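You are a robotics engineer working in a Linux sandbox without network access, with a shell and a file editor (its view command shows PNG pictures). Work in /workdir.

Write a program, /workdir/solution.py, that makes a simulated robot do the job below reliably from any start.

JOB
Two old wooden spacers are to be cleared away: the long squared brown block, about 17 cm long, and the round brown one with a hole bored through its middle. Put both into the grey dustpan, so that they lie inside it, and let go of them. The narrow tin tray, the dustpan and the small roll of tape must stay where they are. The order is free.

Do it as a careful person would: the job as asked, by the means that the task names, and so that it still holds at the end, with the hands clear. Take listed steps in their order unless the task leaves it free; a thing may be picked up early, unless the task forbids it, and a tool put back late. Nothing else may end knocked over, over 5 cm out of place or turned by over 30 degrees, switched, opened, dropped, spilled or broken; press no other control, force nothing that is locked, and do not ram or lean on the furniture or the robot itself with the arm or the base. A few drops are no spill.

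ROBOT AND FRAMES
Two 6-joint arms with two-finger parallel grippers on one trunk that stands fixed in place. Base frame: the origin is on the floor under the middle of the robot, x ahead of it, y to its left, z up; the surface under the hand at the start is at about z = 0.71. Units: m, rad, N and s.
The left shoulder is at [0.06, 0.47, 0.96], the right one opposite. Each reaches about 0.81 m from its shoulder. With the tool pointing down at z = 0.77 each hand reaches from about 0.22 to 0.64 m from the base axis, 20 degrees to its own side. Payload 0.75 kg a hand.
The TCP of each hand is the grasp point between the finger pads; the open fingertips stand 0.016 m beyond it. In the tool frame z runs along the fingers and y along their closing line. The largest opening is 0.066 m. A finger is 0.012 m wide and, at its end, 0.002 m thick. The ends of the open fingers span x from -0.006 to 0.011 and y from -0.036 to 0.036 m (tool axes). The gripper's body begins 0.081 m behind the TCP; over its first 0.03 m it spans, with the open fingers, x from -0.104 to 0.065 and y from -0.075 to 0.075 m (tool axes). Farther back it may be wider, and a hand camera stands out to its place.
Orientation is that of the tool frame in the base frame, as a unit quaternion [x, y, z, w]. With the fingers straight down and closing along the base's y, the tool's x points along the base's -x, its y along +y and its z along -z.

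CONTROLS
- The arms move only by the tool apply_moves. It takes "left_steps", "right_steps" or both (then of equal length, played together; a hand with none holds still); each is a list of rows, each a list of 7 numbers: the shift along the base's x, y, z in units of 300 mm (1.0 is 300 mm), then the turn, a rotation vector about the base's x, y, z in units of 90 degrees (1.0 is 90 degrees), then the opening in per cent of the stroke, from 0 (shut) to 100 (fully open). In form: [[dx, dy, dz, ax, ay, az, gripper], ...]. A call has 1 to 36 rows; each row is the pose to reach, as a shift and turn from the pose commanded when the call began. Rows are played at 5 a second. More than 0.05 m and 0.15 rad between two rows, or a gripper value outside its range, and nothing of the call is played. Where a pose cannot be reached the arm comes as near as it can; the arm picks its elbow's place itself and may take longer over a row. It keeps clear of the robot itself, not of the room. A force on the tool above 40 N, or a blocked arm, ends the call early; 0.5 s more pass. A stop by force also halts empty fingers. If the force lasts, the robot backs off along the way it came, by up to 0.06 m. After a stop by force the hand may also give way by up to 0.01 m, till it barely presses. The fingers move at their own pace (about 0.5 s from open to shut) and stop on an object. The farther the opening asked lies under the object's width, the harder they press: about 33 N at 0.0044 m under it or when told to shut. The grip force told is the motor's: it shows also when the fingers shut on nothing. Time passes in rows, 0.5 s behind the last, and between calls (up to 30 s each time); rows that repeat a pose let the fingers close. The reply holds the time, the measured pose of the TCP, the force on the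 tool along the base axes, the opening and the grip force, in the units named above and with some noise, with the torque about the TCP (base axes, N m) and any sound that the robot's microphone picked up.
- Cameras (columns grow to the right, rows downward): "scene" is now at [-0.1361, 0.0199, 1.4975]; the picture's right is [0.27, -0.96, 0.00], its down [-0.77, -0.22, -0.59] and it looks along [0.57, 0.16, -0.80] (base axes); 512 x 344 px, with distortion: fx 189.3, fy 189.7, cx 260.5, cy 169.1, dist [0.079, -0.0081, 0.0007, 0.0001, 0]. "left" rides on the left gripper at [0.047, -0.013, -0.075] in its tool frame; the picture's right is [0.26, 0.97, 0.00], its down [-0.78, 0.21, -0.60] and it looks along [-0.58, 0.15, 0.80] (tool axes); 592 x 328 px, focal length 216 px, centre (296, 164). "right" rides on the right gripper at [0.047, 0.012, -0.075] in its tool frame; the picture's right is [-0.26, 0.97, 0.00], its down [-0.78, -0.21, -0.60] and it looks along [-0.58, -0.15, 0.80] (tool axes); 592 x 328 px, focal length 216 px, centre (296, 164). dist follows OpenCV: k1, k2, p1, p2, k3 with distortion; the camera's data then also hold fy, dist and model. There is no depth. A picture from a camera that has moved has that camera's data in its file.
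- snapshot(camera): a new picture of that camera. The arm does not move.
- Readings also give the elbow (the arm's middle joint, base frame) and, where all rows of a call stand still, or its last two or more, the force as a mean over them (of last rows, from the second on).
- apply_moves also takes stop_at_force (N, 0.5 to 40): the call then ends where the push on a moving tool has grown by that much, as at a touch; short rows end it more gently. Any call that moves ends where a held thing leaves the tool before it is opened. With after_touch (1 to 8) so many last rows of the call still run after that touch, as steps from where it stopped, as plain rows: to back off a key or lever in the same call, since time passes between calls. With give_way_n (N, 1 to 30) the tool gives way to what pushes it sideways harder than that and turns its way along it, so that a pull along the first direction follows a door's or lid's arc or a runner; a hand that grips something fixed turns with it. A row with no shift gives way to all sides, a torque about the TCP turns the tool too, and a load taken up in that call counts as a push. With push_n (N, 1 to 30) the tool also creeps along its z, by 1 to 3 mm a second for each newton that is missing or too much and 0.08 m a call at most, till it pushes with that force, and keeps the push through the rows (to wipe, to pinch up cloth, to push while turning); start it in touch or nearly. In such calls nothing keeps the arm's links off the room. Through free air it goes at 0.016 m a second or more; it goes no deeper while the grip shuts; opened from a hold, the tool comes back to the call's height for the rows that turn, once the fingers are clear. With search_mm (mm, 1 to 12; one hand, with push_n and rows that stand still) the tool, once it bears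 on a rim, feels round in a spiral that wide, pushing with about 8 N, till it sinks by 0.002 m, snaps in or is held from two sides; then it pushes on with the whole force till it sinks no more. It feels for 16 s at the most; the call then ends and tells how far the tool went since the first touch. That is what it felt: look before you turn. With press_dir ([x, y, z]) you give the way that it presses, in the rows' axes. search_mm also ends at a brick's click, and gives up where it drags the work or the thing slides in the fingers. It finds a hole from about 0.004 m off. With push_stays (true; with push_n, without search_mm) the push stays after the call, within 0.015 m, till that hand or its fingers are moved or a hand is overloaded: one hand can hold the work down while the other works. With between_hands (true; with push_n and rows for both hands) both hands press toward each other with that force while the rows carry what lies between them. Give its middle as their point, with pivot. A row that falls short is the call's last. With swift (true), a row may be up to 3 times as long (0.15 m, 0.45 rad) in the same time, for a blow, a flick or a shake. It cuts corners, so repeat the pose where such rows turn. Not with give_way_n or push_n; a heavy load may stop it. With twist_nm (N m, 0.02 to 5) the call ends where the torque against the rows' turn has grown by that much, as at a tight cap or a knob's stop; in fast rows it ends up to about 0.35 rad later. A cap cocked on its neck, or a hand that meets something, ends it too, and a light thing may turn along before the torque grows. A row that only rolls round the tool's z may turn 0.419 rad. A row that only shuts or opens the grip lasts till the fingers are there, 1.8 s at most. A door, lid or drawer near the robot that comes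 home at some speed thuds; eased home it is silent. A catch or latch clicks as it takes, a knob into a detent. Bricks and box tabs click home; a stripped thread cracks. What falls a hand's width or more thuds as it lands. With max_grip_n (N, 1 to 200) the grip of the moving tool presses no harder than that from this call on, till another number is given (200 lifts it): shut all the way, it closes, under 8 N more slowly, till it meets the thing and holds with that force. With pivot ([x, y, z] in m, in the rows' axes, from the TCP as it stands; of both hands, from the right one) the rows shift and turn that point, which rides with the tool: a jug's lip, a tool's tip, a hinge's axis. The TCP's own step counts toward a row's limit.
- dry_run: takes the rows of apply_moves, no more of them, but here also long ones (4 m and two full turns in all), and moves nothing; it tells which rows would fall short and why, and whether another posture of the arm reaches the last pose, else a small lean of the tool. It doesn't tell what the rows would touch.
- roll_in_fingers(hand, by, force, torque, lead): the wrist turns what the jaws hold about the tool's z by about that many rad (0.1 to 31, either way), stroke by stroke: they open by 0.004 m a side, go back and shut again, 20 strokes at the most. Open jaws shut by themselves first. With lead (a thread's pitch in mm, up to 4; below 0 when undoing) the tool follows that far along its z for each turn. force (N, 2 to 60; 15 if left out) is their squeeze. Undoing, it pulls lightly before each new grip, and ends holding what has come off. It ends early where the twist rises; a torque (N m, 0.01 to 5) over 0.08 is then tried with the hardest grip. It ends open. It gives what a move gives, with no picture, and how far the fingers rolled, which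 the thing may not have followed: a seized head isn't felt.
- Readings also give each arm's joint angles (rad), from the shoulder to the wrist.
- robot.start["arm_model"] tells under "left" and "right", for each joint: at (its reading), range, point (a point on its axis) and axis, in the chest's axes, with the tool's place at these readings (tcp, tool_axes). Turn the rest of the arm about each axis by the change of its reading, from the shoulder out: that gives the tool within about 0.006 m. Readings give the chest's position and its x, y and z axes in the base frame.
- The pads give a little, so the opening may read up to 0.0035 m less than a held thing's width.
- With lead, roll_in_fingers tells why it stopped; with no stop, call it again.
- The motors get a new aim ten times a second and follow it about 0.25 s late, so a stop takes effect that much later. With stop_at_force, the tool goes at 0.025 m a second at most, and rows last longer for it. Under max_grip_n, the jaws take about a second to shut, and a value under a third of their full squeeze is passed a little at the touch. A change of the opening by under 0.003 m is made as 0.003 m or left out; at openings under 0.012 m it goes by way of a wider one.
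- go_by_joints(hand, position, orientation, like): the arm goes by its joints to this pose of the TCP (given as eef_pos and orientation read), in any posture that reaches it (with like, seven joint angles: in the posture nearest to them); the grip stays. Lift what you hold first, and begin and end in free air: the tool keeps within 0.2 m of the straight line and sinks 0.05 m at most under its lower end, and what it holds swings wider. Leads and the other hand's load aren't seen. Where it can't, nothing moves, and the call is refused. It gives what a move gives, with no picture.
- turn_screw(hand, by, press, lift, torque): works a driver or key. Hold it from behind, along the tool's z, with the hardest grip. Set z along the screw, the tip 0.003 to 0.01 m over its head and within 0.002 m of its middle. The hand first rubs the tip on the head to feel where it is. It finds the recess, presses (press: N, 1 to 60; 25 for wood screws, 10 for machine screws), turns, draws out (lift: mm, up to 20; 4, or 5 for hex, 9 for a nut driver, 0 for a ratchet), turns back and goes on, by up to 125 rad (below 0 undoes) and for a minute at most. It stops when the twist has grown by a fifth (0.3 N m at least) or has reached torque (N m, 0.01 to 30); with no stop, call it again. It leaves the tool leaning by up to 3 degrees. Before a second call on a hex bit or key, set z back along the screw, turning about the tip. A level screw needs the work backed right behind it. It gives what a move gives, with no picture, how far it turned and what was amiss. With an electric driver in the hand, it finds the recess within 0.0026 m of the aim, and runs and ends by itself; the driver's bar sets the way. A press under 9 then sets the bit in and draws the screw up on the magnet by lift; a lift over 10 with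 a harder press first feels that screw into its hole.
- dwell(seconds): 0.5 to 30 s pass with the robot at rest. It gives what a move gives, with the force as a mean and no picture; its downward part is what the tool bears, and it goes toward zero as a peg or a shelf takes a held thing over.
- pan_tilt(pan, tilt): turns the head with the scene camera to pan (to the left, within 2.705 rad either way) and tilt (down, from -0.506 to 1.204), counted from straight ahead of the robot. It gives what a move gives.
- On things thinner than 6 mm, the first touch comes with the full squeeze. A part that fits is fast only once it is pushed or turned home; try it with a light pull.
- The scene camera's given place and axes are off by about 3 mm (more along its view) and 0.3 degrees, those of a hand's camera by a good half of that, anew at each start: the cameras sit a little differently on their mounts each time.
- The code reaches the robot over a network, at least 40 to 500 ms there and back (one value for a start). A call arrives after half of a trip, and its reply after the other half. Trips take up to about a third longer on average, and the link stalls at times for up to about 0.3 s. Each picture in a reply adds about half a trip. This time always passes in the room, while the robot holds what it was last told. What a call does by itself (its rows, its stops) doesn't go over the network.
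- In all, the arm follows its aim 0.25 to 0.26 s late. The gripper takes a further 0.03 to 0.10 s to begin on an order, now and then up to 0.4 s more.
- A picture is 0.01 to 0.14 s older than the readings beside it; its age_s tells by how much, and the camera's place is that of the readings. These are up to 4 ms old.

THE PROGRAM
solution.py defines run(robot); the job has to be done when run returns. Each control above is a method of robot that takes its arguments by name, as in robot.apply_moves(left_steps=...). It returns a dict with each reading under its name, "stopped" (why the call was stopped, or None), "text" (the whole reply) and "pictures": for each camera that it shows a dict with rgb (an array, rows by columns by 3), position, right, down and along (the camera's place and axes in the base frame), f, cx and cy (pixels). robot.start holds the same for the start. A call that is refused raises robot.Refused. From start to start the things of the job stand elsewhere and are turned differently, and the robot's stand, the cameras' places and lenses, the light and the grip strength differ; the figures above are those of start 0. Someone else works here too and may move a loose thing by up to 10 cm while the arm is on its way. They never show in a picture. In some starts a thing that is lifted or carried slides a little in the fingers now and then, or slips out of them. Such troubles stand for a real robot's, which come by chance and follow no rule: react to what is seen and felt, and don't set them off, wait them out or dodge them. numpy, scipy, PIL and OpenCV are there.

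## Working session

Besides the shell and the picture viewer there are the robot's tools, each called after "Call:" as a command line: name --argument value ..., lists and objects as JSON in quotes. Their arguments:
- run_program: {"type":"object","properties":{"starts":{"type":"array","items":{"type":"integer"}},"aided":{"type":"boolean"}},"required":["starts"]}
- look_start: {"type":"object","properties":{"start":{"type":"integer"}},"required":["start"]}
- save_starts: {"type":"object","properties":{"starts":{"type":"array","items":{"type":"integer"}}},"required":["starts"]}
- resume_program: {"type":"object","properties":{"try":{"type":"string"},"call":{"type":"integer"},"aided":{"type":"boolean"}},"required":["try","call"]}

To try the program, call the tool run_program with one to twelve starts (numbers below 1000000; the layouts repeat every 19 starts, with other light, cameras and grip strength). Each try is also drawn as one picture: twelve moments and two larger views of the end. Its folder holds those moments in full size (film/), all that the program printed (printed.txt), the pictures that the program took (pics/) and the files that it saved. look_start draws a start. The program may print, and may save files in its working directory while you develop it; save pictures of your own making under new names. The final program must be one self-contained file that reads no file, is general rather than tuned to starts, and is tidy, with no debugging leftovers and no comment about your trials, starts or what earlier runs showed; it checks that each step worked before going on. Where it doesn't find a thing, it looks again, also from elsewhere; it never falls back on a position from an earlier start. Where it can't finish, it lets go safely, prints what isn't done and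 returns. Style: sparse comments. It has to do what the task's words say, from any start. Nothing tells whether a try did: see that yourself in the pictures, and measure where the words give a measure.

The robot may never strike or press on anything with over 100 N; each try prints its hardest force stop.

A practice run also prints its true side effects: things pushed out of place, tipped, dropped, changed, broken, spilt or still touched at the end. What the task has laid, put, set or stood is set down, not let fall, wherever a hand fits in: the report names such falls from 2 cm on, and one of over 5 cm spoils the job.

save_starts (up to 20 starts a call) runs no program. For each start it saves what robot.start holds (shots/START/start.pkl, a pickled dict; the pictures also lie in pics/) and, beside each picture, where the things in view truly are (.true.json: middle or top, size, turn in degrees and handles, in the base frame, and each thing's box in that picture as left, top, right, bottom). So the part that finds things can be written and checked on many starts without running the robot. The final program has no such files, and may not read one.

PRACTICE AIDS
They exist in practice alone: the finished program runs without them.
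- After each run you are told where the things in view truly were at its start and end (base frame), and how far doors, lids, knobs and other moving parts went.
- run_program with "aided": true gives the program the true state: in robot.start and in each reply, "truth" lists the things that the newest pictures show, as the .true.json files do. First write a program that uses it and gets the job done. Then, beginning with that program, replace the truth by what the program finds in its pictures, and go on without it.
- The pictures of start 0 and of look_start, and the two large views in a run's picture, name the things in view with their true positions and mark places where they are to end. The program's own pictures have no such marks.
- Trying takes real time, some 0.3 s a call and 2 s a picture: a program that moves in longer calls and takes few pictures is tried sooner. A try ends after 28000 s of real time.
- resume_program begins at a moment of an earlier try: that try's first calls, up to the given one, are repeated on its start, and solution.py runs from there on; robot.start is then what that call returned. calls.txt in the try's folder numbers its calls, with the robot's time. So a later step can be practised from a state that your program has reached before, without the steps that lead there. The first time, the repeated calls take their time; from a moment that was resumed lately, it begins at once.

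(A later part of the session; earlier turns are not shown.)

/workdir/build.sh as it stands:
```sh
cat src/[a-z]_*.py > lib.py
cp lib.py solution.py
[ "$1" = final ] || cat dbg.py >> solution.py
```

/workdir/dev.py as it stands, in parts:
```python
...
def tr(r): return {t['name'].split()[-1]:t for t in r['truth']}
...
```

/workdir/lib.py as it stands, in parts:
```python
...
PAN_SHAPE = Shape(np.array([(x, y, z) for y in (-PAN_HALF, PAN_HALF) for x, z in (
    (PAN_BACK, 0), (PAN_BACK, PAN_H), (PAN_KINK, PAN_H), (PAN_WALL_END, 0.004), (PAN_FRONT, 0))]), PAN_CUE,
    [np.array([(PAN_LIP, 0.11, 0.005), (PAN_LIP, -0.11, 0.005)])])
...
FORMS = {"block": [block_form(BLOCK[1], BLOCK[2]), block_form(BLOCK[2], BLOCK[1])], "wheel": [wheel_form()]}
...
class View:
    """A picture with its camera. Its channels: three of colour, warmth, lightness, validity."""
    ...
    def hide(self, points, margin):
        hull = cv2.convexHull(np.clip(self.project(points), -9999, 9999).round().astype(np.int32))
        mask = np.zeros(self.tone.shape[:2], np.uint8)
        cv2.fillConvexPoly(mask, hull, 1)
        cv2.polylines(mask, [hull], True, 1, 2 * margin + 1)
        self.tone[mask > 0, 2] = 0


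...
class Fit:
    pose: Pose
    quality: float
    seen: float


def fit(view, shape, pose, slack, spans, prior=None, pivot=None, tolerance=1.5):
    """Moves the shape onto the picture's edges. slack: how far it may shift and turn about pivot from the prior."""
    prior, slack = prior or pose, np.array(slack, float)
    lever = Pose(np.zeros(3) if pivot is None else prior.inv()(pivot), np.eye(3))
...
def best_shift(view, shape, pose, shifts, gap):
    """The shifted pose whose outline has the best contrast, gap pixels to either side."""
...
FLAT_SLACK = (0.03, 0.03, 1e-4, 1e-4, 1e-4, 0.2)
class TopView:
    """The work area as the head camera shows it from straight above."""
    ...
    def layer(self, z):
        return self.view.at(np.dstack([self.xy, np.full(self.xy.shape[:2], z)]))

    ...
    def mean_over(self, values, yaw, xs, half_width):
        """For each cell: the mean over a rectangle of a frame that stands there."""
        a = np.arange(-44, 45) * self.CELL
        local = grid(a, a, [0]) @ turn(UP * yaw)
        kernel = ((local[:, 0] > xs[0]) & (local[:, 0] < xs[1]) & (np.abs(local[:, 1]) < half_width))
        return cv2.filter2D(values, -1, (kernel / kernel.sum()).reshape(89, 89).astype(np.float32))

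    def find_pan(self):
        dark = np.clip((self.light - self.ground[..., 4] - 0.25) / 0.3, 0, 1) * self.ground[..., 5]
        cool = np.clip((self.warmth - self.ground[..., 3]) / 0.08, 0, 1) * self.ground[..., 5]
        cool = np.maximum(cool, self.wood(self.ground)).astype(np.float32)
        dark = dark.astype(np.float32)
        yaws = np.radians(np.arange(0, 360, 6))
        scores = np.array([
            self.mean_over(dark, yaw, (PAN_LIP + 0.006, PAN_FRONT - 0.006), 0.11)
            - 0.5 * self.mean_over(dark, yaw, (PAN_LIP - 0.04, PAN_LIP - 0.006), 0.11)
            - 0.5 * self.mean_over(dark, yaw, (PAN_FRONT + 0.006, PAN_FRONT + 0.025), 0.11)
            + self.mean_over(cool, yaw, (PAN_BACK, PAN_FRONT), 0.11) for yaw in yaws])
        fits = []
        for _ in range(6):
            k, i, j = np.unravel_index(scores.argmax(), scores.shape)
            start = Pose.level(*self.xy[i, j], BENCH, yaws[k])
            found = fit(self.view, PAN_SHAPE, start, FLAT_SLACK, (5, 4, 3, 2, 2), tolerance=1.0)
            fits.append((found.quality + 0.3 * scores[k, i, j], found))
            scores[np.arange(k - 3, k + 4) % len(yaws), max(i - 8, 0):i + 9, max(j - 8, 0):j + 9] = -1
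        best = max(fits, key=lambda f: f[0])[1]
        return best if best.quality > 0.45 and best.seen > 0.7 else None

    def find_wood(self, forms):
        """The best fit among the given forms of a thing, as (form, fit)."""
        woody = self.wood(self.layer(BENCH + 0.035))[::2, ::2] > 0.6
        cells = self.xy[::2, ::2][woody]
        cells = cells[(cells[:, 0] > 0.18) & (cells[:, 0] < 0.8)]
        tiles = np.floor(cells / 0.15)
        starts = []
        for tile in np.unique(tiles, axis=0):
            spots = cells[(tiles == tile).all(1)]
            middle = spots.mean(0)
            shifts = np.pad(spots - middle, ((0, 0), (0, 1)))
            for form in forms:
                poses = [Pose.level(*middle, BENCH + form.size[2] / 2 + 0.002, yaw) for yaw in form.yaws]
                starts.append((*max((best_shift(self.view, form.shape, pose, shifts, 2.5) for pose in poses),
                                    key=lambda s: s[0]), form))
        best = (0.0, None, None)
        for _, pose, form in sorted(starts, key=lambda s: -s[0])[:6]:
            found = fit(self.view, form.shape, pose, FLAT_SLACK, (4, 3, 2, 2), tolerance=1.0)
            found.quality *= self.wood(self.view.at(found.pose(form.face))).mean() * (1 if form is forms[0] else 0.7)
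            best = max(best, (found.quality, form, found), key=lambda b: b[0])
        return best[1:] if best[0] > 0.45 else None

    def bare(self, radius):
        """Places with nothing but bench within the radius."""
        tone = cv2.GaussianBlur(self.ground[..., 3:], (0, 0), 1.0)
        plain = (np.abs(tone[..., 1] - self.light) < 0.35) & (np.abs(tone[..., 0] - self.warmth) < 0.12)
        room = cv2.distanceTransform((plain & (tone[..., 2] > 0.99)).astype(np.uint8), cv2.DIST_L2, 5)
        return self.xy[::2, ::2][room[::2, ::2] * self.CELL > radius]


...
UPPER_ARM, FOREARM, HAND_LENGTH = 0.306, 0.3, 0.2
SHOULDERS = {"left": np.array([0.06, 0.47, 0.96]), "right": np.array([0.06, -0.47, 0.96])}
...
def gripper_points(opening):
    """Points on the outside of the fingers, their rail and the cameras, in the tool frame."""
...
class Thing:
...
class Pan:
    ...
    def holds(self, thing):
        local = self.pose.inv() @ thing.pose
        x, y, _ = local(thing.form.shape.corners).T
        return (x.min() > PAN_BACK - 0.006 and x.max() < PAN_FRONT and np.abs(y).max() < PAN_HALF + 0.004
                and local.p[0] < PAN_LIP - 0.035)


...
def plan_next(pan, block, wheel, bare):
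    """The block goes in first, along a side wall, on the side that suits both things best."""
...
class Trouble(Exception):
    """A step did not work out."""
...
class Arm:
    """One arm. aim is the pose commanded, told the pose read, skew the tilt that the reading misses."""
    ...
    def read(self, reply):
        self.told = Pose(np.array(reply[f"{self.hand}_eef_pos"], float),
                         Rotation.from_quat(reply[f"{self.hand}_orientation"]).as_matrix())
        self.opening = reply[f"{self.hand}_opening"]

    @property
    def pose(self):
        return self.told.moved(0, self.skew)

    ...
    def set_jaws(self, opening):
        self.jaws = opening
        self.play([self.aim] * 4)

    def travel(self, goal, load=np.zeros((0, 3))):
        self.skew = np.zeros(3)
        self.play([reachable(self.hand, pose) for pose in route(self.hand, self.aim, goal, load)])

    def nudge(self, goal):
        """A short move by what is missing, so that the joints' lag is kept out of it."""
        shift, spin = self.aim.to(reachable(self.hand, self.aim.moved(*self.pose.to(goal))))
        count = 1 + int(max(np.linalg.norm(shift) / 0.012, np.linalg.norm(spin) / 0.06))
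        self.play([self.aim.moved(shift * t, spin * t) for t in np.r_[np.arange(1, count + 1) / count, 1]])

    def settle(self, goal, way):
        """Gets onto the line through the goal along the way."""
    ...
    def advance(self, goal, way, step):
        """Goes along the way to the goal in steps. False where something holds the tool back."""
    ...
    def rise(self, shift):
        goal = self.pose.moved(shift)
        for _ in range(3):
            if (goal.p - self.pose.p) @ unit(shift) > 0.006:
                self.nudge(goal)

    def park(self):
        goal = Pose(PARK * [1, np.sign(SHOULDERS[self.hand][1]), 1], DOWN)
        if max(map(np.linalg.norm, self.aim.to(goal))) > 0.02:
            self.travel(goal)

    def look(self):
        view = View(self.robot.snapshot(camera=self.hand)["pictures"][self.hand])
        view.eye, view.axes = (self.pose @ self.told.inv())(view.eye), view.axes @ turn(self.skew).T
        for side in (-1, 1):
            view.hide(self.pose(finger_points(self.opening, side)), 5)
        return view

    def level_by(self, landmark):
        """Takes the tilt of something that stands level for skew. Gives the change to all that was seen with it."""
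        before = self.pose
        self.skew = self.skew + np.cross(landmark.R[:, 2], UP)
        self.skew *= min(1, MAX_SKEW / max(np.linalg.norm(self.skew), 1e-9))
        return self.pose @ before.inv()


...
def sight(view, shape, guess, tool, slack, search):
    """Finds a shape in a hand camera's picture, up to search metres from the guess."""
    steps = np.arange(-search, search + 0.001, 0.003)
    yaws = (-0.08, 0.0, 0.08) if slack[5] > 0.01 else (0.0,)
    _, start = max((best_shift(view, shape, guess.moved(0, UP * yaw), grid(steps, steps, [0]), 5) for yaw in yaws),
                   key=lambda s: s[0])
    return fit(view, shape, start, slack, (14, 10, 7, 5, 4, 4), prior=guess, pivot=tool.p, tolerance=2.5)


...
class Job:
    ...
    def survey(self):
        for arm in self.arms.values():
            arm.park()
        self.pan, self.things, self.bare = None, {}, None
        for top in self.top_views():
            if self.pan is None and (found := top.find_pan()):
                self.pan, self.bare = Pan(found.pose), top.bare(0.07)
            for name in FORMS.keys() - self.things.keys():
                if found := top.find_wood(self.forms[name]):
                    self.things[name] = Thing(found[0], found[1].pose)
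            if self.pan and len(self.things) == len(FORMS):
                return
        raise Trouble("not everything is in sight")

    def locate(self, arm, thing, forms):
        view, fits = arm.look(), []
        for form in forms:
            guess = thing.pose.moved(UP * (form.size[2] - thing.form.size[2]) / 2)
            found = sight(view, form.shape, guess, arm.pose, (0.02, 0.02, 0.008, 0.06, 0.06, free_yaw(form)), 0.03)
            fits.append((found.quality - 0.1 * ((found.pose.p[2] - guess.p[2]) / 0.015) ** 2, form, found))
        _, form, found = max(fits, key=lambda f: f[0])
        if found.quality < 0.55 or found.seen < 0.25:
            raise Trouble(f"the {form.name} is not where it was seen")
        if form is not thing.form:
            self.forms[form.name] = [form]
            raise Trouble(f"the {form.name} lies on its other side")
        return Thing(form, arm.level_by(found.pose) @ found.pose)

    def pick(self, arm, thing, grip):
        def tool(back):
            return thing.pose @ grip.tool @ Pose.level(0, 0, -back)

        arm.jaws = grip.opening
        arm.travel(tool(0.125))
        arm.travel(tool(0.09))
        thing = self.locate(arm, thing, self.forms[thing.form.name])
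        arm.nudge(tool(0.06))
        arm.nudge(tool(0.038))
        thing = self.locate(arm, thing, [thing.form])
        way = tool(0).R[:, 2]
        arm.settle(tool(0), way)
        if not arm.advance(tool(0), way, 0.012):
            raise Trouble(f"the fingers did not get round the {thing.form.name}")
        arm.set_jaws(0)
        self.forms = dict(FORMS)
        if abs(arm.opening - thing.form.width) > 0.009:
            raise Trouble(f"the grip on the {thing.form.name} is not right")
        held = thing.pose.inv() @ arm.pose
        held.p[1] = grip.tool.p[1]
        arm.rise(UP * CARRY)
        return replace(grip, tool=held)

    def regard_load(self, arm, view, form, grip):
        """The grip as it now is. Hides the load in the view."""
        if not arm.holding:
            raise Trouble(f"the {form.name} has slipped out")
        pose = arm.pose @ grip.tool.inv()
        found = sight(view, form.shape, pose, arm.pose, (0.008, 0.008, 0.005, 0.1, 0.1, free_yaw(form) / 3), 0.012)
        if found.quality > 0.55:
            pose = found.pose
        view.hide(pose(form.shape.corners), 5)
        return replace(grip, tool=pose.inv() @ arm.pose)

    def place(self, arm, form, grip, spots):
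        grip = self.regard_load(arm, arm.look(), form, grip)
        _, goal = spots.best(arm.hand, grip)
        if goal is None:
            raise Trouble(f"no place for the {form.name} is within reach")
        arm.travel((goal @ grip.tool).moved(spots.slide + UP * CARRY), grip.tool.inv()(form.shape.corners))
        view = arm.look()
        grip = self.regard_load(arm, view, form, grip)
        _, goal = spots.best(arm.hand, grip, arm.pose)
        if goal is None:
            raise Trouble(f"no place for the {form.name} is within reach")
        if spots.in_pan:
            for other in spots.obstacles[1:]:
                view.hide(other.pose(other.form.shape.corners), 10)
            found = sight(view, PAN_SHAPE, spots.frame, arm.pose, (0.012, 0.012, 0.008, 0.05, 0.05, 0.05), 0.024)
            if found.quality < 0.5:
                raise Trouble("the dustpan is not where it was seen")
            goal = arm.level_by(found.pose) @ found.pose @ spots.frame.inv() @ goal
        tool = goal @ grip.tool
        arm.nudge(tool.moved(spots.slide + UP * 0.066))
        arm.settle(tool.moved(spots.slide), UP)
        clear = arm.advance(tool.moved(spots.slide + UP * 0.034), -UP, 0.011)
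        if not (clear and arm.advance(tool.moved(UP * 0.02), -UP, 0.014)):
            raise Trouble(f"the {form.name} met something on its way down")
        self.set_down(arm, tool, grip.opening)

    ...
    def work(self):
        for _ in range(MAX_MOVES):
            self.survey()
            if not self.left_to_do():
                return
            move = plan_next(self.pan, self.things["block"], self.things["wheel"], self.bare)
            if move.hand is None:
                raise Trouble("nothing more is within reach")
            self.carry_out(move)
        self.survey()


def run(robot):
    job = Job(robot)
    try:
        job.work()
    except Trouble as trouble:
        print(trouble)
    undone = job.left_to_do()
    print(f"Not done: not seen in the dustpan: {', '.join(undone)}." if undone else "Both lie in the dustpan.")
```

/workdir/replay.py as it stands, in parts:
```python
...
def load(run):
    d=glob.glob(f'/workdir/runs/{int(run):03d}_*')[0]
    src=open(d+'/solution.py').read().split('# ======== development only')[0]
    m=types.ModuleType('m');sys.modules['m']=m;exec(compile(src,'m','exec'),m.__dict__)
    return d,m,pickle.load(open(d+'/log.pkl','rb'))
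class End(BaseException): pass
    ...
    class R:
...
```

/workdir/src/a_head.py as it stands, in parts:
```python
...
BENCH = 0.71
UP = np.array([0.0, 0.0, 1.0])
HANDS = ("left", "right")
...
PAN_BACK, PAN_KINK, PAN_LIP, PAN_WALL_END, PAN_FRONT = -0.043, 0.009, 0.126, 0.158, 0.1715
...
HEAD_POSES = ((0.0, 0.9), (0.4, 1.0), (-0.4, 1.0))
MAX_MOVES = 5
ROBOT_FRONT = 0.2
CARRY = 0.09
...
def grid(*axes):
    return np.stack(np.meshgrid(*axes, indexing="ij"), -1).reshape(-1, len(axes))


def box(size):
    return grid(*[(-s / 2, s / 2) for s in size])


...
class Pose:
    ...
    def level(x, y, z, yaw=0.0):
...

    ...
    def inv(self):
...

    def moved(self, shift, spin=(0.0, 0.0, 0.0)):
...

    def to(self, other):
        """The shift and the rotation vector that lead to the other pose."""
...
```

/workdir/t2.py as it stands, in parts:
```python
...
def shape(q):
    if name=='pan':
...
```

View /workdir/pics/a.png

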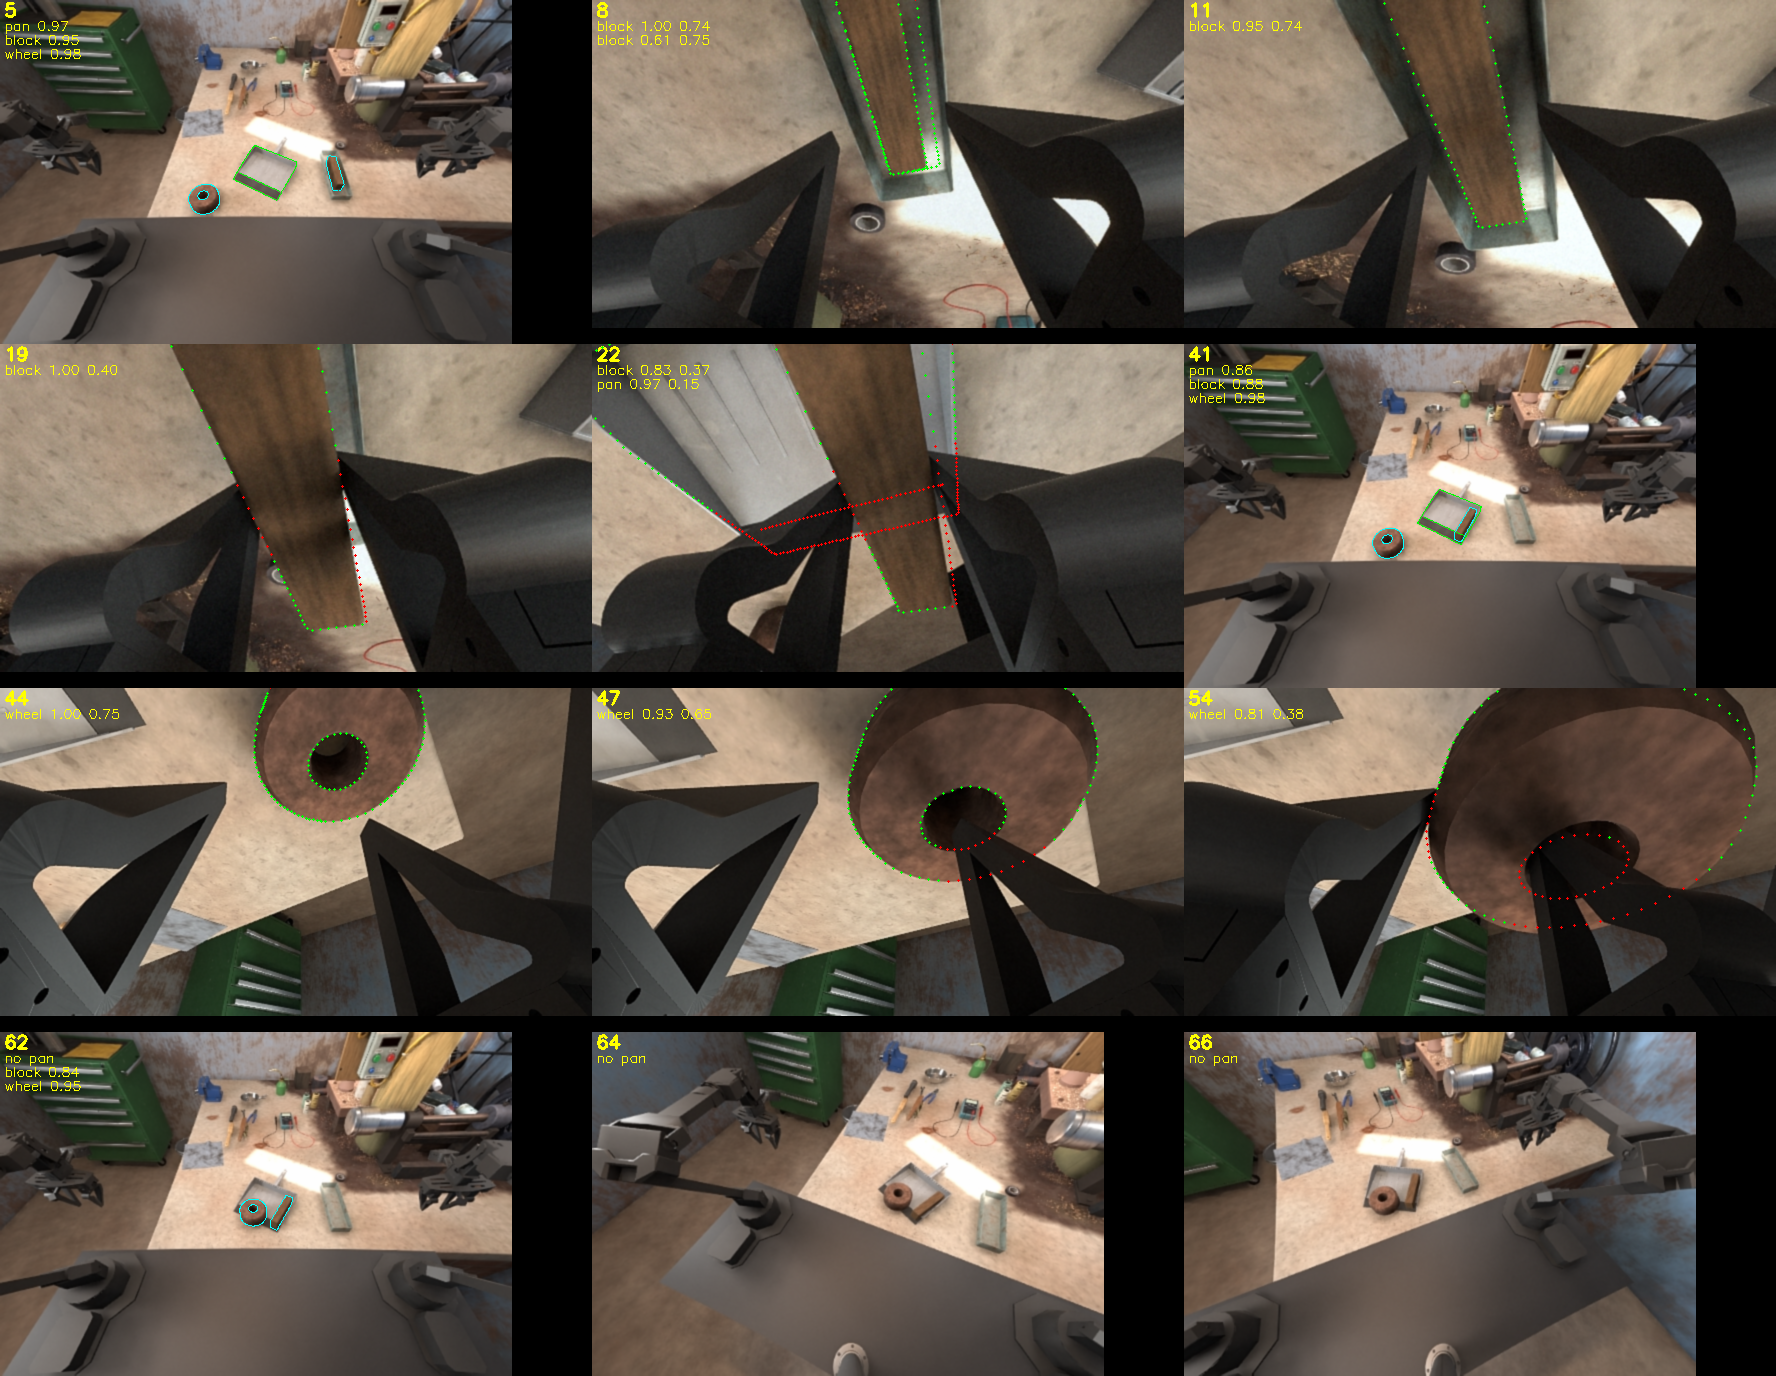

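```bash
cd /workdir; cat > tt.py <<'EOF'
import sys
from replay import *
d,m,(start,log)=load(sys.argv[1]);h=sys.argv[2];name=sys.argv[3]
for i,(n,k,r) in enumerate(log,1):
    if isinstance(r,dict) and 'truth' in r and int(sys.argv[4])<=i<=int(sys.argv[5]):
        T=tr(r);t=T.get(name)
        print(i,n,np.array(r.get(h+'_eef_pos',[0,0,0]))*1000,t and {k:v for k,v in t.items() if k not in('name','box','size')})
EOF
python3 tt.py 9 right offcut 14 41; python3 tt.py 9 left wheel 50 62
```

```text
14 apply_moves [ 447.8 -361.2  764.9] {'centre': [0.45, -0.362, 0.739], 'yaw': -90.0, 'tilt': 0, 'foot_top_z': [0.714, 0.764]}
15 apply_moves [ 446.7 -361.5  752.3] {'centre': [0.45, -0.362, 0.739], 'yaw': -90.0, 'tilt': 0, 'foot_top_z': [0.714, 0.764]}
16 apply_moves [ 447.6 -361.7  752. ] {'centre': [0.45, -0.36, 0.739], 'yaw': -90.0, 'tilt': 0, 'foot_top_z': [0.714, 0.764]}
17 apply_moves [ 440.8 -363.4  822.1] {'centre': [0.443, -0.364, 0.809], 'yaw': -90.0, 'tilt': 3, 'foot_top_z': [0.782, 0.836]}
18 apply_moves [ 448.2 -361.3  841.2] {'centre': [0.452, -0.361, 0.828], 'yaw': -91.0, 'tilt': 2, 'foot_top_z': [0.801, 0.856]}
19 snapshot [0 0 0] {'centre': [0.452, -0.361, 0.828], 'yaw': -91.0, 'tilt': 2, 'foot_top_z': [0.801, 0.856]}
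20 apply_moves [ 430.6 -193.4  846.6] {'centre': [0.432, -0.19, 0.827], 'yaw': 5.0, 'tilt': 3, 'foot_top_z': [0.797, 0.857]}
21 apply_moves [425.1 -90.7 839.5] {'centre': [0.426, -0.088, 0.818], 'yaw': 61.0, 'tilt': 6, 'foot_top_z': [0.784, 0.851]}
22 snapshot [0 0 0] {'centre': [0.426, -0.088, 0.818], 'yaw': 61.0, 'tilt': 6, 'foot_top_z': [0.784, 0.851]}
23 apply_moves [409.5 -83.6 820.5] {'centre': [0.408, -0.08, 0.798], 'yaw': 62.0, 'tilt': 1, 'foot_top_z': [0.771, 0.824]}
24 apply_moves [409.8 -83.2 816.2] {'centre': [0.408, -0.079, 0.794], 'yaw': 62.0, 'tilt': 1, 'foot_top_z': [0.767, 0.82]}
25 apply_moves [407.6 -84.4 800. ] {'centre': [0.406, -0.081, 0.777], 'yaw': 63.0, 'tilt': 1, 'foot_top_z': [0.751, 0.803]}
26 apply_moves [407.6 -84.  792. ] {'centre': [0.406, -0.08, 0.769], 'yaw': 63.0, 'tilt': 1, 'foot_top_z': [0.743, 0.795]}
27 apply_moves [415.7 -91.1 775. ] {'centre': [0.414, -0.088, 0.752], 'yaw': 63.0, 'tilt': 1, 'foot_top_z': [0.726, 0.778]}
28 apply_moves [419.2 -90.6 769.6] {'centre': [0.417, -0.087, 0.747], 'yaw': 63.0, 'tilt': 1, 'foot_top_z': [0.72, 0.773]}
29 apply_moves [420.3 -89.5 765.8] {'centre': [0.418, -0.085, 0.743], 'yaw': 63.0, 'tilt': 1, 'foot_top_z': [0.717, 0.769]}
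30 apply_moves [421.9 -88.2 764.1] {'centre': [0.42, -0.084, 0.742], 'yaw': 63.0, 'tilt': 1, 'foot_top_z': [0.715, 0.768]}
31 apply_moves [422.3 -88.2 763.1] {'centre': [0.42, -0.084, 0.741], 'yaw': 63.0, 'tilt': 2, 'foot_top_z': [0.713, 0.768]}
32 apply_moves [422.3 -88.3 763.1] {'centre': [0.42, -0.084, 0.741], 'yaw': 63.0, 'tilt': 2, 'foot_top_z': [0.713, 0.768]}
33 apply_moves [420.4 -89.7 763. ] {'centre': [0.418, -0.086, 0.741], 'yaw': 63.0, 'tilt': 2, 'foot_top_z': [0.713, 0.768]}
34 apply_moves [418.  -92.1 762.2] {'centre': [0.416, -0.088, 0.741], 'yaw': 62.0, 'tilt': 2, 'foot_top_z': [0.713, 0.768]}
35 apply_moves [411.7 -98.4 787.3] {'centre': [0.413, -0.092, 0.741], 'yaw': 62.0, 'tilt': 2, 'foot_top_z': [0.713, 0.768]}
36 apply_moves [419.7 -92.  812.7] {'centre': [0.411, -0.096, 0.741], 'yaw': 62.0, 'tilt': 2, 'foot_top_z': [0.713, 0.768]}
37 apply_moves [421.7 -89.9 861.1] {'centre': [0.409, -0.1, 0.741], 'yaw': 61.0, 'tilt': 2, 'foot_top_z': [0.713, 0.768]}
38 apply_moves [ 315.  -374.7  959.7] {'centre': [0.406, -0.104, 0.741], 'yaw': 61.0, 'tilt': 2, 'foot_top_z': [0.713, 0.768]}
39 apply_moves [ 249.2 -519.3 1000.9] {'centre': [0.406, -0.104, 0.741], 'yaw': 61.0, 'tilt': 2, 'foot_top_z': [0.713, 0.768]}
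40 pan_tilt [ 249.1 -519.4 1001. ] {'centre': [0.406, -0.104, 0.741], 'yaw': 61.0, 'tilt': 2, 'foot_top_z': [0.713, 0.768]}
41 snapshot [0 0 0] {'centre': [0.406, -0.104, 0.741], 'yaw': 61.0, 'tilt': 2, 'foot_top_z': [0.713, 0.768]}
50 apply_moves [325.7 198.8 759. ] {'centre': [0.304, 0.239, 0.74], 'yaw': -157.0, 'tilt': 0, 'foot_top_z': [0.71, 0.77]}
51 apply_moves [326.  199.  758.6] {'centre': [0.303, 0.239, 0.74], 'yaw': -156.0, 'tilt': 0, 'foot_top_z': [0.71, 0.77]}
52 apply_moves [320.5 207.  829.8] {'centre': [0.298, 0.249, 0.81], 'yaw': -160.0, 'tilt': 7, 'foot_top_z': [0.771, 0.849]}
53 apply_moves [326.7 199.2 848.3] {'centre': [0.305, 0.24, 0.826], 'yaw': -160.0, 'tilt': 8, 'foot_top_z': [0.788, 0.865]}
54 snapshot [0 0 0] {'centre': [0.305, 0.24, 0.827], 'yaw': -160.0, 'tilt': 8, 'foot_top_z': [0.788, 0.865]}
55 apply_moves [394.4  90.8 859.9] {'centre': [0.399, 0.029, 0.746], 'yaw': 140.0, 'tilt': 6, 'foot_top_z': [0.709, 0.783]}
56 apply_moves [394.6  91.2 859.8] {'centre': [0.399, 0.029, 0.746], 'yaw': 140.0, 'tilt': 6, 'foot_top_z': [0.709, 0.783]}
57 apply_moves [384.1  99.4 894.2] {'centre': [0.399, 0.029, 0.746], 'yaw': 140.0, 'tilt': 6, 'foot_top_z': [0.709, 0.783]}
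58 apply_moves [385.1  97.3 908.3] {'centre': [0.399, 0.029, 0.746], 'yaw': 140.0, 'tilt': 6, 'foot_top_z': [0.709, 0.783]}
59 apply_moves [386.8  95.4 957.1] {'centre': [0.399, 0.029, 0.746], 'yaw': 140.0, 'tilt': 6, 'foot_top_z': [0.709, 0.783]}
60 apply_moves [ 252.1  518.4 1007.4] {'centre': [0.399, 0.029, 0.746], 'yaw': 140.0, 'tilt': 6, 'foot_top_z': [0.709, 0.783]}
61 pan_tilt [ 251.7  518.5 1007.1] {'centre': [0.399, 0.029, 0.746], 'yaw': 140.0, 'tilt': 6, 'foot_top_z': [0.709, 0.783]}
62 snapshot [0 0 0] {'centre': [0.399, 0.029, 0.746], 'yaw': 140.0, 'tilt': 6, 'foot_top_z': [0.709, 0.783]}
```

```bash
cd /workdir; python3 - <<'EOF'
p='/workdir/src/b_vision.py';s=open(p).read()
a=s.index("    def find_pan(self):");b=s.index("    def find_wood(self, forms):")
s=s[:a]+'''    def fit_pan(self, start):
        return fit(self.view, PAN_SHAPE, start, FLAT_SLACK, (5, 4, 3, 2, 2), tolerance=1.0)

    def find_pan(self, last=None):
        """The dustpan is cooler in colour than the bench and has a dark lip."""
        if last is not None and (found := self.fit_pan(last)).quality > 0.75 and found.seen > 0.3:
            return found
        ground = self.layer(BENCH)
        seen = ground[..., 5] > 0.99
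        dark = np.where(seen, np.clip((self.light - ground[..., 4] - 0.25) / 0.3, 0, 1), 0.4).astype(np.float32)
        cool = np.where(seen, np.clip((self.warmth - ground[..., 3]) / 0.08, 0, 1), 0.7).astype(np.float32)
        yaws = np.radians(np.arange(0, 360, 6))
        scores = np.array([
            self.mean_over(dark, yaw, (PAN_LIP + 0.006, PAN_FRONT - 0.006), 0.11)
            - 0.5 * self.mean_over(dark, yaw, (PAN_LIP - 0.04, PAN_LIP - 0.006), 0.11)
            - 0.5 * self.mean_over(dark, yaw, (PAN_FRONT + 0.006, PAN_FRONT + 0.025), 0.11)
            + self.mean_over(cool, yaw, (PAN_BACK, PAN_FRONT), 0.11) for yaw in yaws])
        fits = [] if last is None else [(found.quality + 0.4, found)]
        for _ in range(6):
            k, i, j = np.unravel_index(scores.argmax(), scores.shape)
            found = self.fit_pan(Pose.level(*self.xy[i, j], BENCH, yaws[k]))
            fits.append((found.quality + 0.3 * scores[k, i, j], found))
            scores[np.arange(k - 3, k + 4) % len(yaws), max(i - 8, 0):i + 9, max(j - 8, 0):j + 9] = -1
        best = max(fits, key=lambda f: f[0] * (f[1].seen > 0.3))[1]
        return best if best.quality > 0.45 and best.seen > 0.3 else None

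'''+s[b:]
open(p,'w').write(s)

p='/workdir/src/e_move.py';s=open(p).read()
s=s.replace('''        self.opening = reply[f"{self.hand}_opening"]
''','''        self.opening, self.elbow = reply[f"{self.hand}_opening"], np.array(reply[f"{self.hand}_elbow"], float)
''')
s=s.replace('''    def level_by(self, landmark):''','''    def hide_in(self, view):
        wrist, bulk = self.pose([0, 0, -HAND_LENGTH]), box((0.07, 0.07, 0.07))
        view.hide(np.r_[self.pose(gripper_points(self.opening)), wrist + bulk], 3)
        for a, b in ((wrist, self.elbow), (self.elbow, SHOULDERS[self.hand])):
            view.hide(np.r_[a + bulk, b + bulk], 3)

    def level_by(self, landmark):''')
s=s.replace('''    def park(self):''','''    def lower(self):
        """Goes down until the load rests, and takes the push off again."""
        pressed = 0.0
        for _ in range(14):
            goal = self.pose.moved(-0.005 * UP)
            self.nudge(goal)
            pressed = max(0.0, pressed + self.pose.p[2] - goal.p[2] - 0.001)
            if pressed > 0.006:
                return self.nudge(self.pose.moved(UP * pressed))
        raise Trouble("the load found nothing to rest on")

    def let_go(self, opening):
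        self.set_jaws(opening)
        self.rise(-0.05 * self.pose.R[:, 2])
        self.rise(UP * 0.05)

    def park(self):''')
open(p,'w').write(s)
EOF
cat > src/f_job.py <<'EOF'


# ---------------------------------------------------------------- the job

def sight(view, shape, guess, tool, slack, search):
    """Finds a shape in a hand camera's picture, up to search metres from the guess."""
    steps = np.arange(-search, search + 0.001, 0.003)
    yaws = (-0.08, 0.0, 0.08) if slack[5] > 0.01 else (0.0,)
    _, start = max((best_shift(view, shape, guess.moved(0, UP * yaw), grid(steps, steps, [0]), 5) for yaw in yaws),
                   key=lambda s: s[0])
    return fit(view, shape, start, slack, (14, 10, 7, 5, 4, 4), prior=guess, pivot=tool.p, tolerance=2.5)


def free_yaw(form):
    return 0.1 if form.name == "block" else 1e-4


class Job:
    def __init__(self, robot):
        self.robot = robot
        self.arms = {hand: Arm(robot, hand) for hand in HANDS}
        self.forms = dict(FORMS)
        self.pan, self.things, self.bare = None, {}, None

    def head_view(self):
        return View(self.robot.snapshot(camera="scene")["pictures"]["scene"])

    def top_views(self):
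        for pan, tilt in HEAD_POSES:
            self.robot.pan_tilt(pan=pan, tilt=tilt)
            yield TopView(self.head_view())

    def survey(self):
        for arm in self.arms.values():
            arm.park()
        last = self.pan and self.pan.pose
        self.pan, self.things, self.bare = None, {}, None
        for top in self.top_views():
            for name in FORMS:
                if name not in self.things and (found := top.find_wood(self.forms[name])):
                    self.things[name] = Thing(found[0], found[1].pose)
            for thing in self.things.values():
                top.view.hide(thing.corners, 2)
            if self.pan is None and (found := top.find_pan(last)):
                self.pan, self.bare = Pan(found.pose), top.bare(0.07)
            if self.pan and len(self.things) == len(FORMS):
                return
        raise Trouble("not everything is in sight")

    def check_pan(self, arm, load):
        view = self.head_view()
        arm.hide_in(view)
        for thing in {**self.things, load.form.name: load}.values():
            view.hide(thing.corners, 3)
        found = TopView(view).find_pan(self.pan.pose)
        if found and np.abs(found.pose(PAN_SHAPE.corners) - self.pan.pose(PAN_SHAPE.corners)).max() > 0.02:
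            raise Trouble("the dustpan is not where it was seen")

    def locate(self, arm, thing, forms):
        view, fits = arm.look(), []
        for form in forms:
            guess = thing.pose.moved(UP * (form.size[2] - thing.form.size[2]) / 2)
            found = sight(view, form.shape, guess, arm.pose, (0.02, 0.02, 0.008, 0.06, 0.06, free_yaw(form)), 0.03)
            fits.append((found.quality - 0.1 * ((found.pose.p[2] - guess.p[2]) / 0.015) ** 2, form, found))
        _, form, found = max(fits, key=lambda f: f[0])
        if found.quality < 0.55 or found.seen < 0.25:
            raise Trouble(f"the {form.name} is not where it was seen")
        if form is not thing.form:
            self.forms[form.name] = [form]
            raise Trouble(f"the {form.name} lies on its other side")
        return Thing(form, arm.level_by(found.pose) @ found.pose)

    def grasp(self, arm, thing, grip):
        """Shuts the fingers on the thing and gives the grip that came of it."""
        def tool(back):
            return thing.pose @ grip.tool @ Pose.level(0, 0, -back)

        arm.jaws = grip.opening
        arm.travel(tool(0.125))
        arm.travel(tool(0.09))
        thing = self.locate(arm, thing, self.forms[thing.form.name])
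        arm.nudge(tool(0.06))
        arm.nudge(tool(0.038))
        thing = self.locate(arm, thing, [thing.form])
        way = tool(0).R[:, 2]
        arm.settle(tool(0), way)
        if not arm.advance(tool(0), way, 0.012):
            raise Trouble(f"the fingers did not get round the {thing.form.name}")
        arm.set_jaws(0)
        self.forms = dict(FORMS)
        if abs(arm.opening - thing.form.width) > 0.009:
            raise Trouble(f"the grip on the {thing.form.name} is not right")
        held = thing.pose.inv() @ arm.pose
        held.p[1] = grip.tool.p[1]
        return replace(grip, tool=held)

    def check_grip(self, arm, form, grip):
        """The grip as it now is: the load may have slid in the fingers."""
        if not arm.holding:
            raise Trouble(f"the {form.name} has slipped out")
        found = sight(arm.look(), form.shape, arm.pose @ grip.tool.inv(), arm.pose,
                      (0.008, 0.008, 0.005, 0.1, 0.1, free_yaw(form) / 3), 0.012)
        return replace(grip, tool=found.pose.inv() @ arm.pose) if found.quality > 0.55 else grip

    def place(self, arm, form, grip, spots):
        for near in (False, True, True):
            grip = self.check_grip(arm, form, grip)
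            _, goal = spots.best(arm.hand, grip, arm.pose if near else None)
            if goal is None:
                raise Trouble(f"no place for the {form.name} is within reach")
            tool = goal @ grip.tool
            hover = tool.moved(spots.slide + UP * CARRY)
            shift, spin = map(np.linalg.norm, arm.pose.to(hover))
            if near and shift < 0.035 and spin < 0.3:
                break
            arm.travel(hover, grip.tool.inv()(form.shape.corners))
        self.check_pan(arm, Thing(form, arm.pose @ grip.tool.inv()))
        arm.nudge(tool.moved(spots.slide + UP * 0.066))
        arm.settle(tool.moved(spots.slide), UP)
        clear = arm.advance(tool.moved(spots.slide + UP * 0.034), -UP, 0.011)
        if not (clear and arm.advance(tool.moved(UP * 0.018), -UP, 0.008)):
            raise Trouble(f"the {form.name} met something on its way down")
        arm.lower()

    def put_back(self, arm, source):
        arm.rise(UP * max(0.0, source.p[2] + CARRY - arm.pose.p[2]))
        arm.travel(source.moved(UP * CARRY))
        arm.advance(source.moved(UP * 0.018), -UP, 0.015)
        arm.lower()

    def carry_out(self, move):
        arm, source = self.arms[move.hand], None
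        try:
            grip = self.grasp(arm, move.thing, move.grip)
            source = arm.told
            arm.rise(UP * CARRY)
            self.place(arm, move.thing.form, grip, move.spots)
        except Trouble as trouble:
            print(trouble)
            if source and arm.holding:
                self.put_back(arm, source)
        finally:
            arm.let_go(move.grip.opening)

    def left_to_do(self):
        return [name for name in FORMS if not (self.pan and name in self.things and self.pan.holds(self.things[name]))]

    def work(self):
        for moves_left in range(MAX_MOVES, -1, -1):
            try:
                self.survey()
                if not (self.left_to_do() and moves_left):
                    return
                move = plan_next(self.pan, self.things["block"], self.things["wheel"], self.bare)
                if move.hand is None:
                    return print("nothing more is within reach")
                self.carry_out(move)
            except Trouble as trouble:
                print(trouble)


def run(robot):
    job = Job(robot)
    job.work()
    undone = job.left_to_do()
    print(f"Not done: not seen in the dustpan: {', '.join(undone)}." if undone else "Both lie in the dustpan.")
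EOF
python3 - <<'EOF'
p='/workdir/src/d_plan.py';s=open(p).read()
s=s.replace('''    pose: Pose

    def distance(self, points):
        q = np.abs''','''    pose: Pose

    @property
    def corners(self):
        return self.pose(self.form.shape.corners)

    def distance(self, points):
        q = np.abs''')
open(p,'w').write(s)
p='/workdir/src/a_head.py';s=open(p).read()
s=s.replace("MAX_MOVES = 5","MAX_MOVES = 6")
open(p,'w').write(s)
EOF
sh build.sh; python3 - <<'EOF'
from replay import *
import lib
d,m,(start,log)=load(9)
for i in (41,62,64,66):
    top=lib.TopView(lib.View(log[i-1][2]['pictures']['scene']))
    for n in lib.FORMS:
        f=top.find_wood(lib.FORMS[n]);top.view.hide(f[1].pose(f[0].shape.corners),2)
    f=top.find_pan();print(i,f and (f.pose.p*1000,np.degrees(f.pose.yaw),f.quality,f.seen))
EOF
```

```text
41 (array([523.2, -54.5, 710. ]), np.float64(150.61913222703112), np.float64(0.9932432432432432), np.float64(0.6244725738396625))
62 None
64 None
66 None
```

Call:
run_program --starts '[0,1,2,3,4,5,6,7,8,9]' --aided true

```text
start 0: the program ran to its end; ended at 330 s after 172 calls; force stops 0; side effects: none; picture: runs/010_start0/film.png
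truly, at the start (base frame, m): wood offcut middle [0.45, -0.302, 0.739], turned -90.0 degrees; dustpan middle [0.585, -0.063, 0.742], turned -170.0 degrees; bored wood wheel middle [0.295, 0.241, 0.74], turned 74.0 degrees; tin spares tray middle [0.45, -0.302, 0.73], turned 0.0 degrees
truly, at the end (base frame, m): wood offcut middle [0.546, -0.155, 0.74], turned -79.0 degrees; dustpan middle [0.585, -0.063, 0.742], turned -170.0 degrees; bored wood wheel middle [0.314, -0.006, 0.74], turned -170.0 degrees; tin spares tray middle [0.451, -0.301, 0.73], turned 0.0 degrees
the right arm stopped: stopped in row 9 (right hand): the held thing left the tool; the commanded pose is now the measured one
the right arm stopped: stopped in row 7 (right hand): the held thing left the tool; the commanded pose is now the measured one
the block met something on its way down
the right arm stopped: stopped in row 9 (right hand): the held thing left the tool; the commanded pose is now the measured one
Not done: not seen in the dustpan: wheel.
calls 172 cpu 30 t [329.3]

start 1: the program ran to its end; ended at 326 s after 197 calls; force stops 4, the hardest at 40 N; side effects: none; picture: runs/010_start1/film.png
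truly, at the start (base frame, m): wood offcut middle [0.45, -0.418, 0.739], turned -90.0 degrees; dustpan middle [0.515, -0.127, 0.742], turned -174.0 degrees; bored wood wheel middle [0.331, 0.104, 0.74], turned 78.0 degrees; tin spares tray middle [0.45, -0.418, 0.73], turned 0.0 degrees; insulating tape roll middle [0.65, -0.498, 0.718], turned -90.0 degrees
truly, at the end (base frame, m): wood offcut middle [0.462, -0.208, 0.741], turned -84.0 degrees; dustpan middle [0.515, -0.127, 0.742], turned -174.0 degrees; bored wood wheel middle [0.298, 0.083, 0.74], turned 106.0 degrees; tin spares tray middle [0.45, -0.418, 0.73], turned 0.0 degrees
the right arm stopped: stopped in row 5 (right hand): the force on the tool passed its limit at 40 N (the readings are from after the stop); the commanded pose is now the measured one
the right arm stopped: stopped in row 2 (right hand): the force on the tool passed its limit at 40 N (the readings are from after the stop); the commanded pose is now the measured one
the right arm stopped: stopped in row 9 (right hand): the held thing left the tool; the commanded pose is now the measured one
the right arm stopped: stopped in row 9 (right hand): the force on the tool passed its limit at 40 N (the readings are from after the stop); the commanded pose is now the measured one
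the right arm stopped: stopped in row 4 (right hand): the force on the tool passed its limit at 40 N (the readings are from after the stop); the commanded pose is now the measured one
the wheel met something on its way down
the wheel met something on its way down
Not done: not seen in the dustpan: wheel.
calls 197 cpu 15 t [325.9]

start 2: the program ran to its end; ended at 318 s after 169 calls; force stops 0; side effects: spares tray was pushed out of place; picture: runs/010_start2/film.png
truly, at the start (base frame, m): wood offcut middle [0.45, -0.362, 0.739], turned -90.0 degrees; dustpan middle [0.519, -0.059, 0.742], turned 151.0 degrees; bored wood wheel middle [0.304, 0.239, 0.74], turned -157.0 degrees; tin spares tray middle [0.45, -0.362, 0.73], turned 0.0 degrees
truly, at the end (base frame, m): wood offcut middle [0.388, -0.074, 0.756], turned 141.0 degrees; dustpan middle [0.52, -0.059, 0.742], turned 152.0 degrees; bored wood wheel middle [0.468, 0.01, 0.746], turned 79.0 degrees
the right arm stopped: stopped in row 9 (right hand): the held thing left the tool; the commanded pose is now the measured one
the block lies on its other side
the fingers did not get round the block
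Both lie in the dustpan.
calls 169 cpu 29 t [316.9]

start 3: the program ran to its end; ended at 132 s after 76 calls; force stops 0; side effects: none; picture: runs/010_start3/film.png
truly, at the start (base frame, m): wood offcut middle [0.45, -0.392, 0.739], turned -90.0 degrees; dustpan middle [0.479, -0.103, 0.742], turned 90.0 degrees; bored wood wheel middle [0.365, 0.296, 0.74], turned 15.0 degrees; tin spares tray middle [0.45, -0.392, 0.73], turned 0.0 degrees; insulating tape roll middle [0.65, -0.472, 0.718], turned -90.0 degrees
truly, at the end (base frame, m): wood offcut middle [0.407, -0.065, 0.74], turned 3.0 degrees; dustpan middle [0.479, -0.104, 0.742], turned 93.0 degrees; bored wood wheel middle [0.497, -0.037, 0.744], turned 111.0 degrees; tin spares tray middle [0.45, -0.392, 0.73], turned 0.0 degrees
Both lie in the dustpan.
calls 76 cpu 9 t [131.1]

start 4: the program ran to its end; ended at 148 s after 99 calls; force stops 0; side effects: none; picture: runs/010_start4/film.png
truly, at the start (base frame, m): wood offcut middle [0.45, -0.257, 0.739], turned -90.0 degrees; dustpan middle [0.418, 0.004, 0.742], turned -73.0 degrees; bored wood wheel middle [0.359, 0.373, 0.74], turned 133.0 degrees; tin spares tray middle [0.45, -0.257, 0.73], turned 0.0 degrees
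truly, at the end (base frame, m): wood offcut middle [0.361, -0.074, 0.741], turned 13.0 degrees; dustpan middle [0.418, 0.004, 0.742], turned -73.0 degrees; bored wood wheel middle [0.458, -0.028, 0.744], turned -178.0 degrees; tin spares tray middle [0.45, -0.257, 0.73], turned 0.0 degrees
the wheel is not where it was seen
Both lie in the dustpan.
calls 99 cpu 10 t [147.3]

start 5: the program ran to its end; ended at 107 s after 73 calls; force stops 0; side effects: none; picture: runs/010_start5/film.png
truly, at the start (base frame, m): wood offcut middle [0.45, -0.281, 0.739], turned -90.0 degrees; dustpan middle [0.375, 0.035, 0.742], turned 11.0 degrees; bored wood wheel middle [0.295, 0.357, 0.74], turned -124.0 degrees; tin spares tray middle [0.45, -0.281, 0.73], turned 0.0 degrees
truly, at the end (base frame, m): wood offcut middle [0.437, -0.032, 0.74], turned -78.0 degrees; dustpan middle [0.375, 0.035, 0.742], turned 11.0 degrees; bored wood wheel middle [0.413, 0.068, 0.744], turned -87.0 degrees; tin spares tray middle [0.45, -0.281, 0.73], turned 0.0 degrees
Both lie in the dustpan.
calls 73 cpu 10 t [107.3]

start 6: the program ran to its end; ended at 118 s after 82 calls; force stops 0; side effects: none; picture: runs/010_start6/film.png
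truly, at the start (base frame, m): wood offcut middle [0.5, -0.273, 0.739], turned -90.0 degrees; dustpan middle [0.561, 0.08, 0.742], turned 174.0 degrees; bored wood wheel middle [0.581, 0.349, 0.74], turned -137.0 degrees; tin spares tray middle [0.5, -0.273, 0.73], turned 0.0 degrees
truly, at the end (base frame, m): wood offcut middle [0.472, -0.016, 0.741], turned -97.0 degrees; dustpan middle [0.558, 0.077, 0.742], turned 173.0 degrees; bored wood wheel middle [0.49, 0.109, 0.746], turned -154.0 degrees; tin spares tray middle [0.5, -0.273, 0.73], turned 0.0 degrees
Both lie in the dustpan.
calls 82 cpu 12 t [117.8]

start 7: the program ran to its end; ended at 144 s after 69 calls; force stops 0; side effects: wood stake does not stay where it was left; picture: runs/010_start7/film.png
truly, at the start (base frame, m): wood offcut middle [0.45, -0.366, 0.739], turned -90.0 degrees; dustpan middle [0.506, -0.008, 0.742], turned 4.0 degrees; bored wood wheel middle [0.334, 0.313, 0.74], turned 35.0 degrees; tin spares tray middle [0.45, -0.366, 0.73], turned 0.0 degrees
truly, at the end (base frame, m): wood offcut middle [0.579, 0.011, 0.741], turned 95.0 degrees; dustpan middle [0.506, -0.008, 0.742], turned 4.0 degrees; bored wood wheel middle [0.33, 0.233, 0.74], turned 35.0 degrees; tin spares tray middle [0.45, -0.366, 0.73], turned 0.0 degrees
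the fingers did not get round the block
the wheel is not where it was seen
nothing more is within reach
Not done: not seen in the dustpan: wheel.
calls 69 cpu 17 t [143.3]

start 8: the program ran to its end; ended at 139 s after 78 calls; force stops 1, the hardest at 40 N; side effects: none; picture: runs/010_start8/film.png
truly, at the start (base frame, m): wood offcut middle [0.396, -0.37, 0.739], turned -90.0 degrees; dustpan middle [0.466, -0.022, 0.742], turned 71.0 degrees; bored wood wheel middle [0.408, 0.312, 0.74], turned 177.0 degrees; tin spares tray middle [0.396, -0.37, 0.73], turned 0.0 degrees
truly, at the end (base frame, m): wood offcut middle [0.412, 0.062, 0.741], turned 160.0 degrees; dustpan middle [0.466, -0.022, 0.742], turned 71.0 degrees; bored wood wheel middle [0.493, 0.052, 0.746], turned -120.0 degrees; tin spares tray middle [0.396, -0.37, 0.73], turned 0.0 degrees
the wheel is not where it was seen
the dustpan is not where it was seen
the left arm stopped: stopped in row 5 (left hand): the force on the tool passed its limit at 40 N (the readings are from after the stop); the commanded pose is now the measured one
nothing more is within reach
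Not done: not seen in the dustpan: block, wheel.
calls 78 cpu 20 t [139.1]

start 9: the program ran to its end; ended at 188 s after 96 calls; force stops 0; side effects: none; picture: runs/010_start9/film.png
truly, at the start (base frame, m): wood offcut middle [0.45, -0.319, 0.739], turned -90.0 degrees; dustpan middle [0.492, -0.011, 0.742], turned 52.0 degrees; bored wood wheel middle [0.34, 0.28, 0.74], turned -179.0 degrees; tin spares tray middle [0.45, -0.319, 0.73], turned 0.0 degrees
truly, at the end (base frame, m): wood offcut middle [0.584, -0.016, 0.741], turned 148.0 degrees; dustpan middle [0.489, -0.014, 0.742], turned 51.0 degrees; bored wood wheel middle [0.488, 0.038, 0.744], turned -58.0 degrees; tin spares tray middle [0.45, -0.318, 0.73], turned 0.0 degrees
the right arm stopped: stopped in row 9 (right hand): the held thing left the tool; the commanded pose is now the measured one
Both lie in the dustpan.
calls 96 cpu 10 t [187.1]
```

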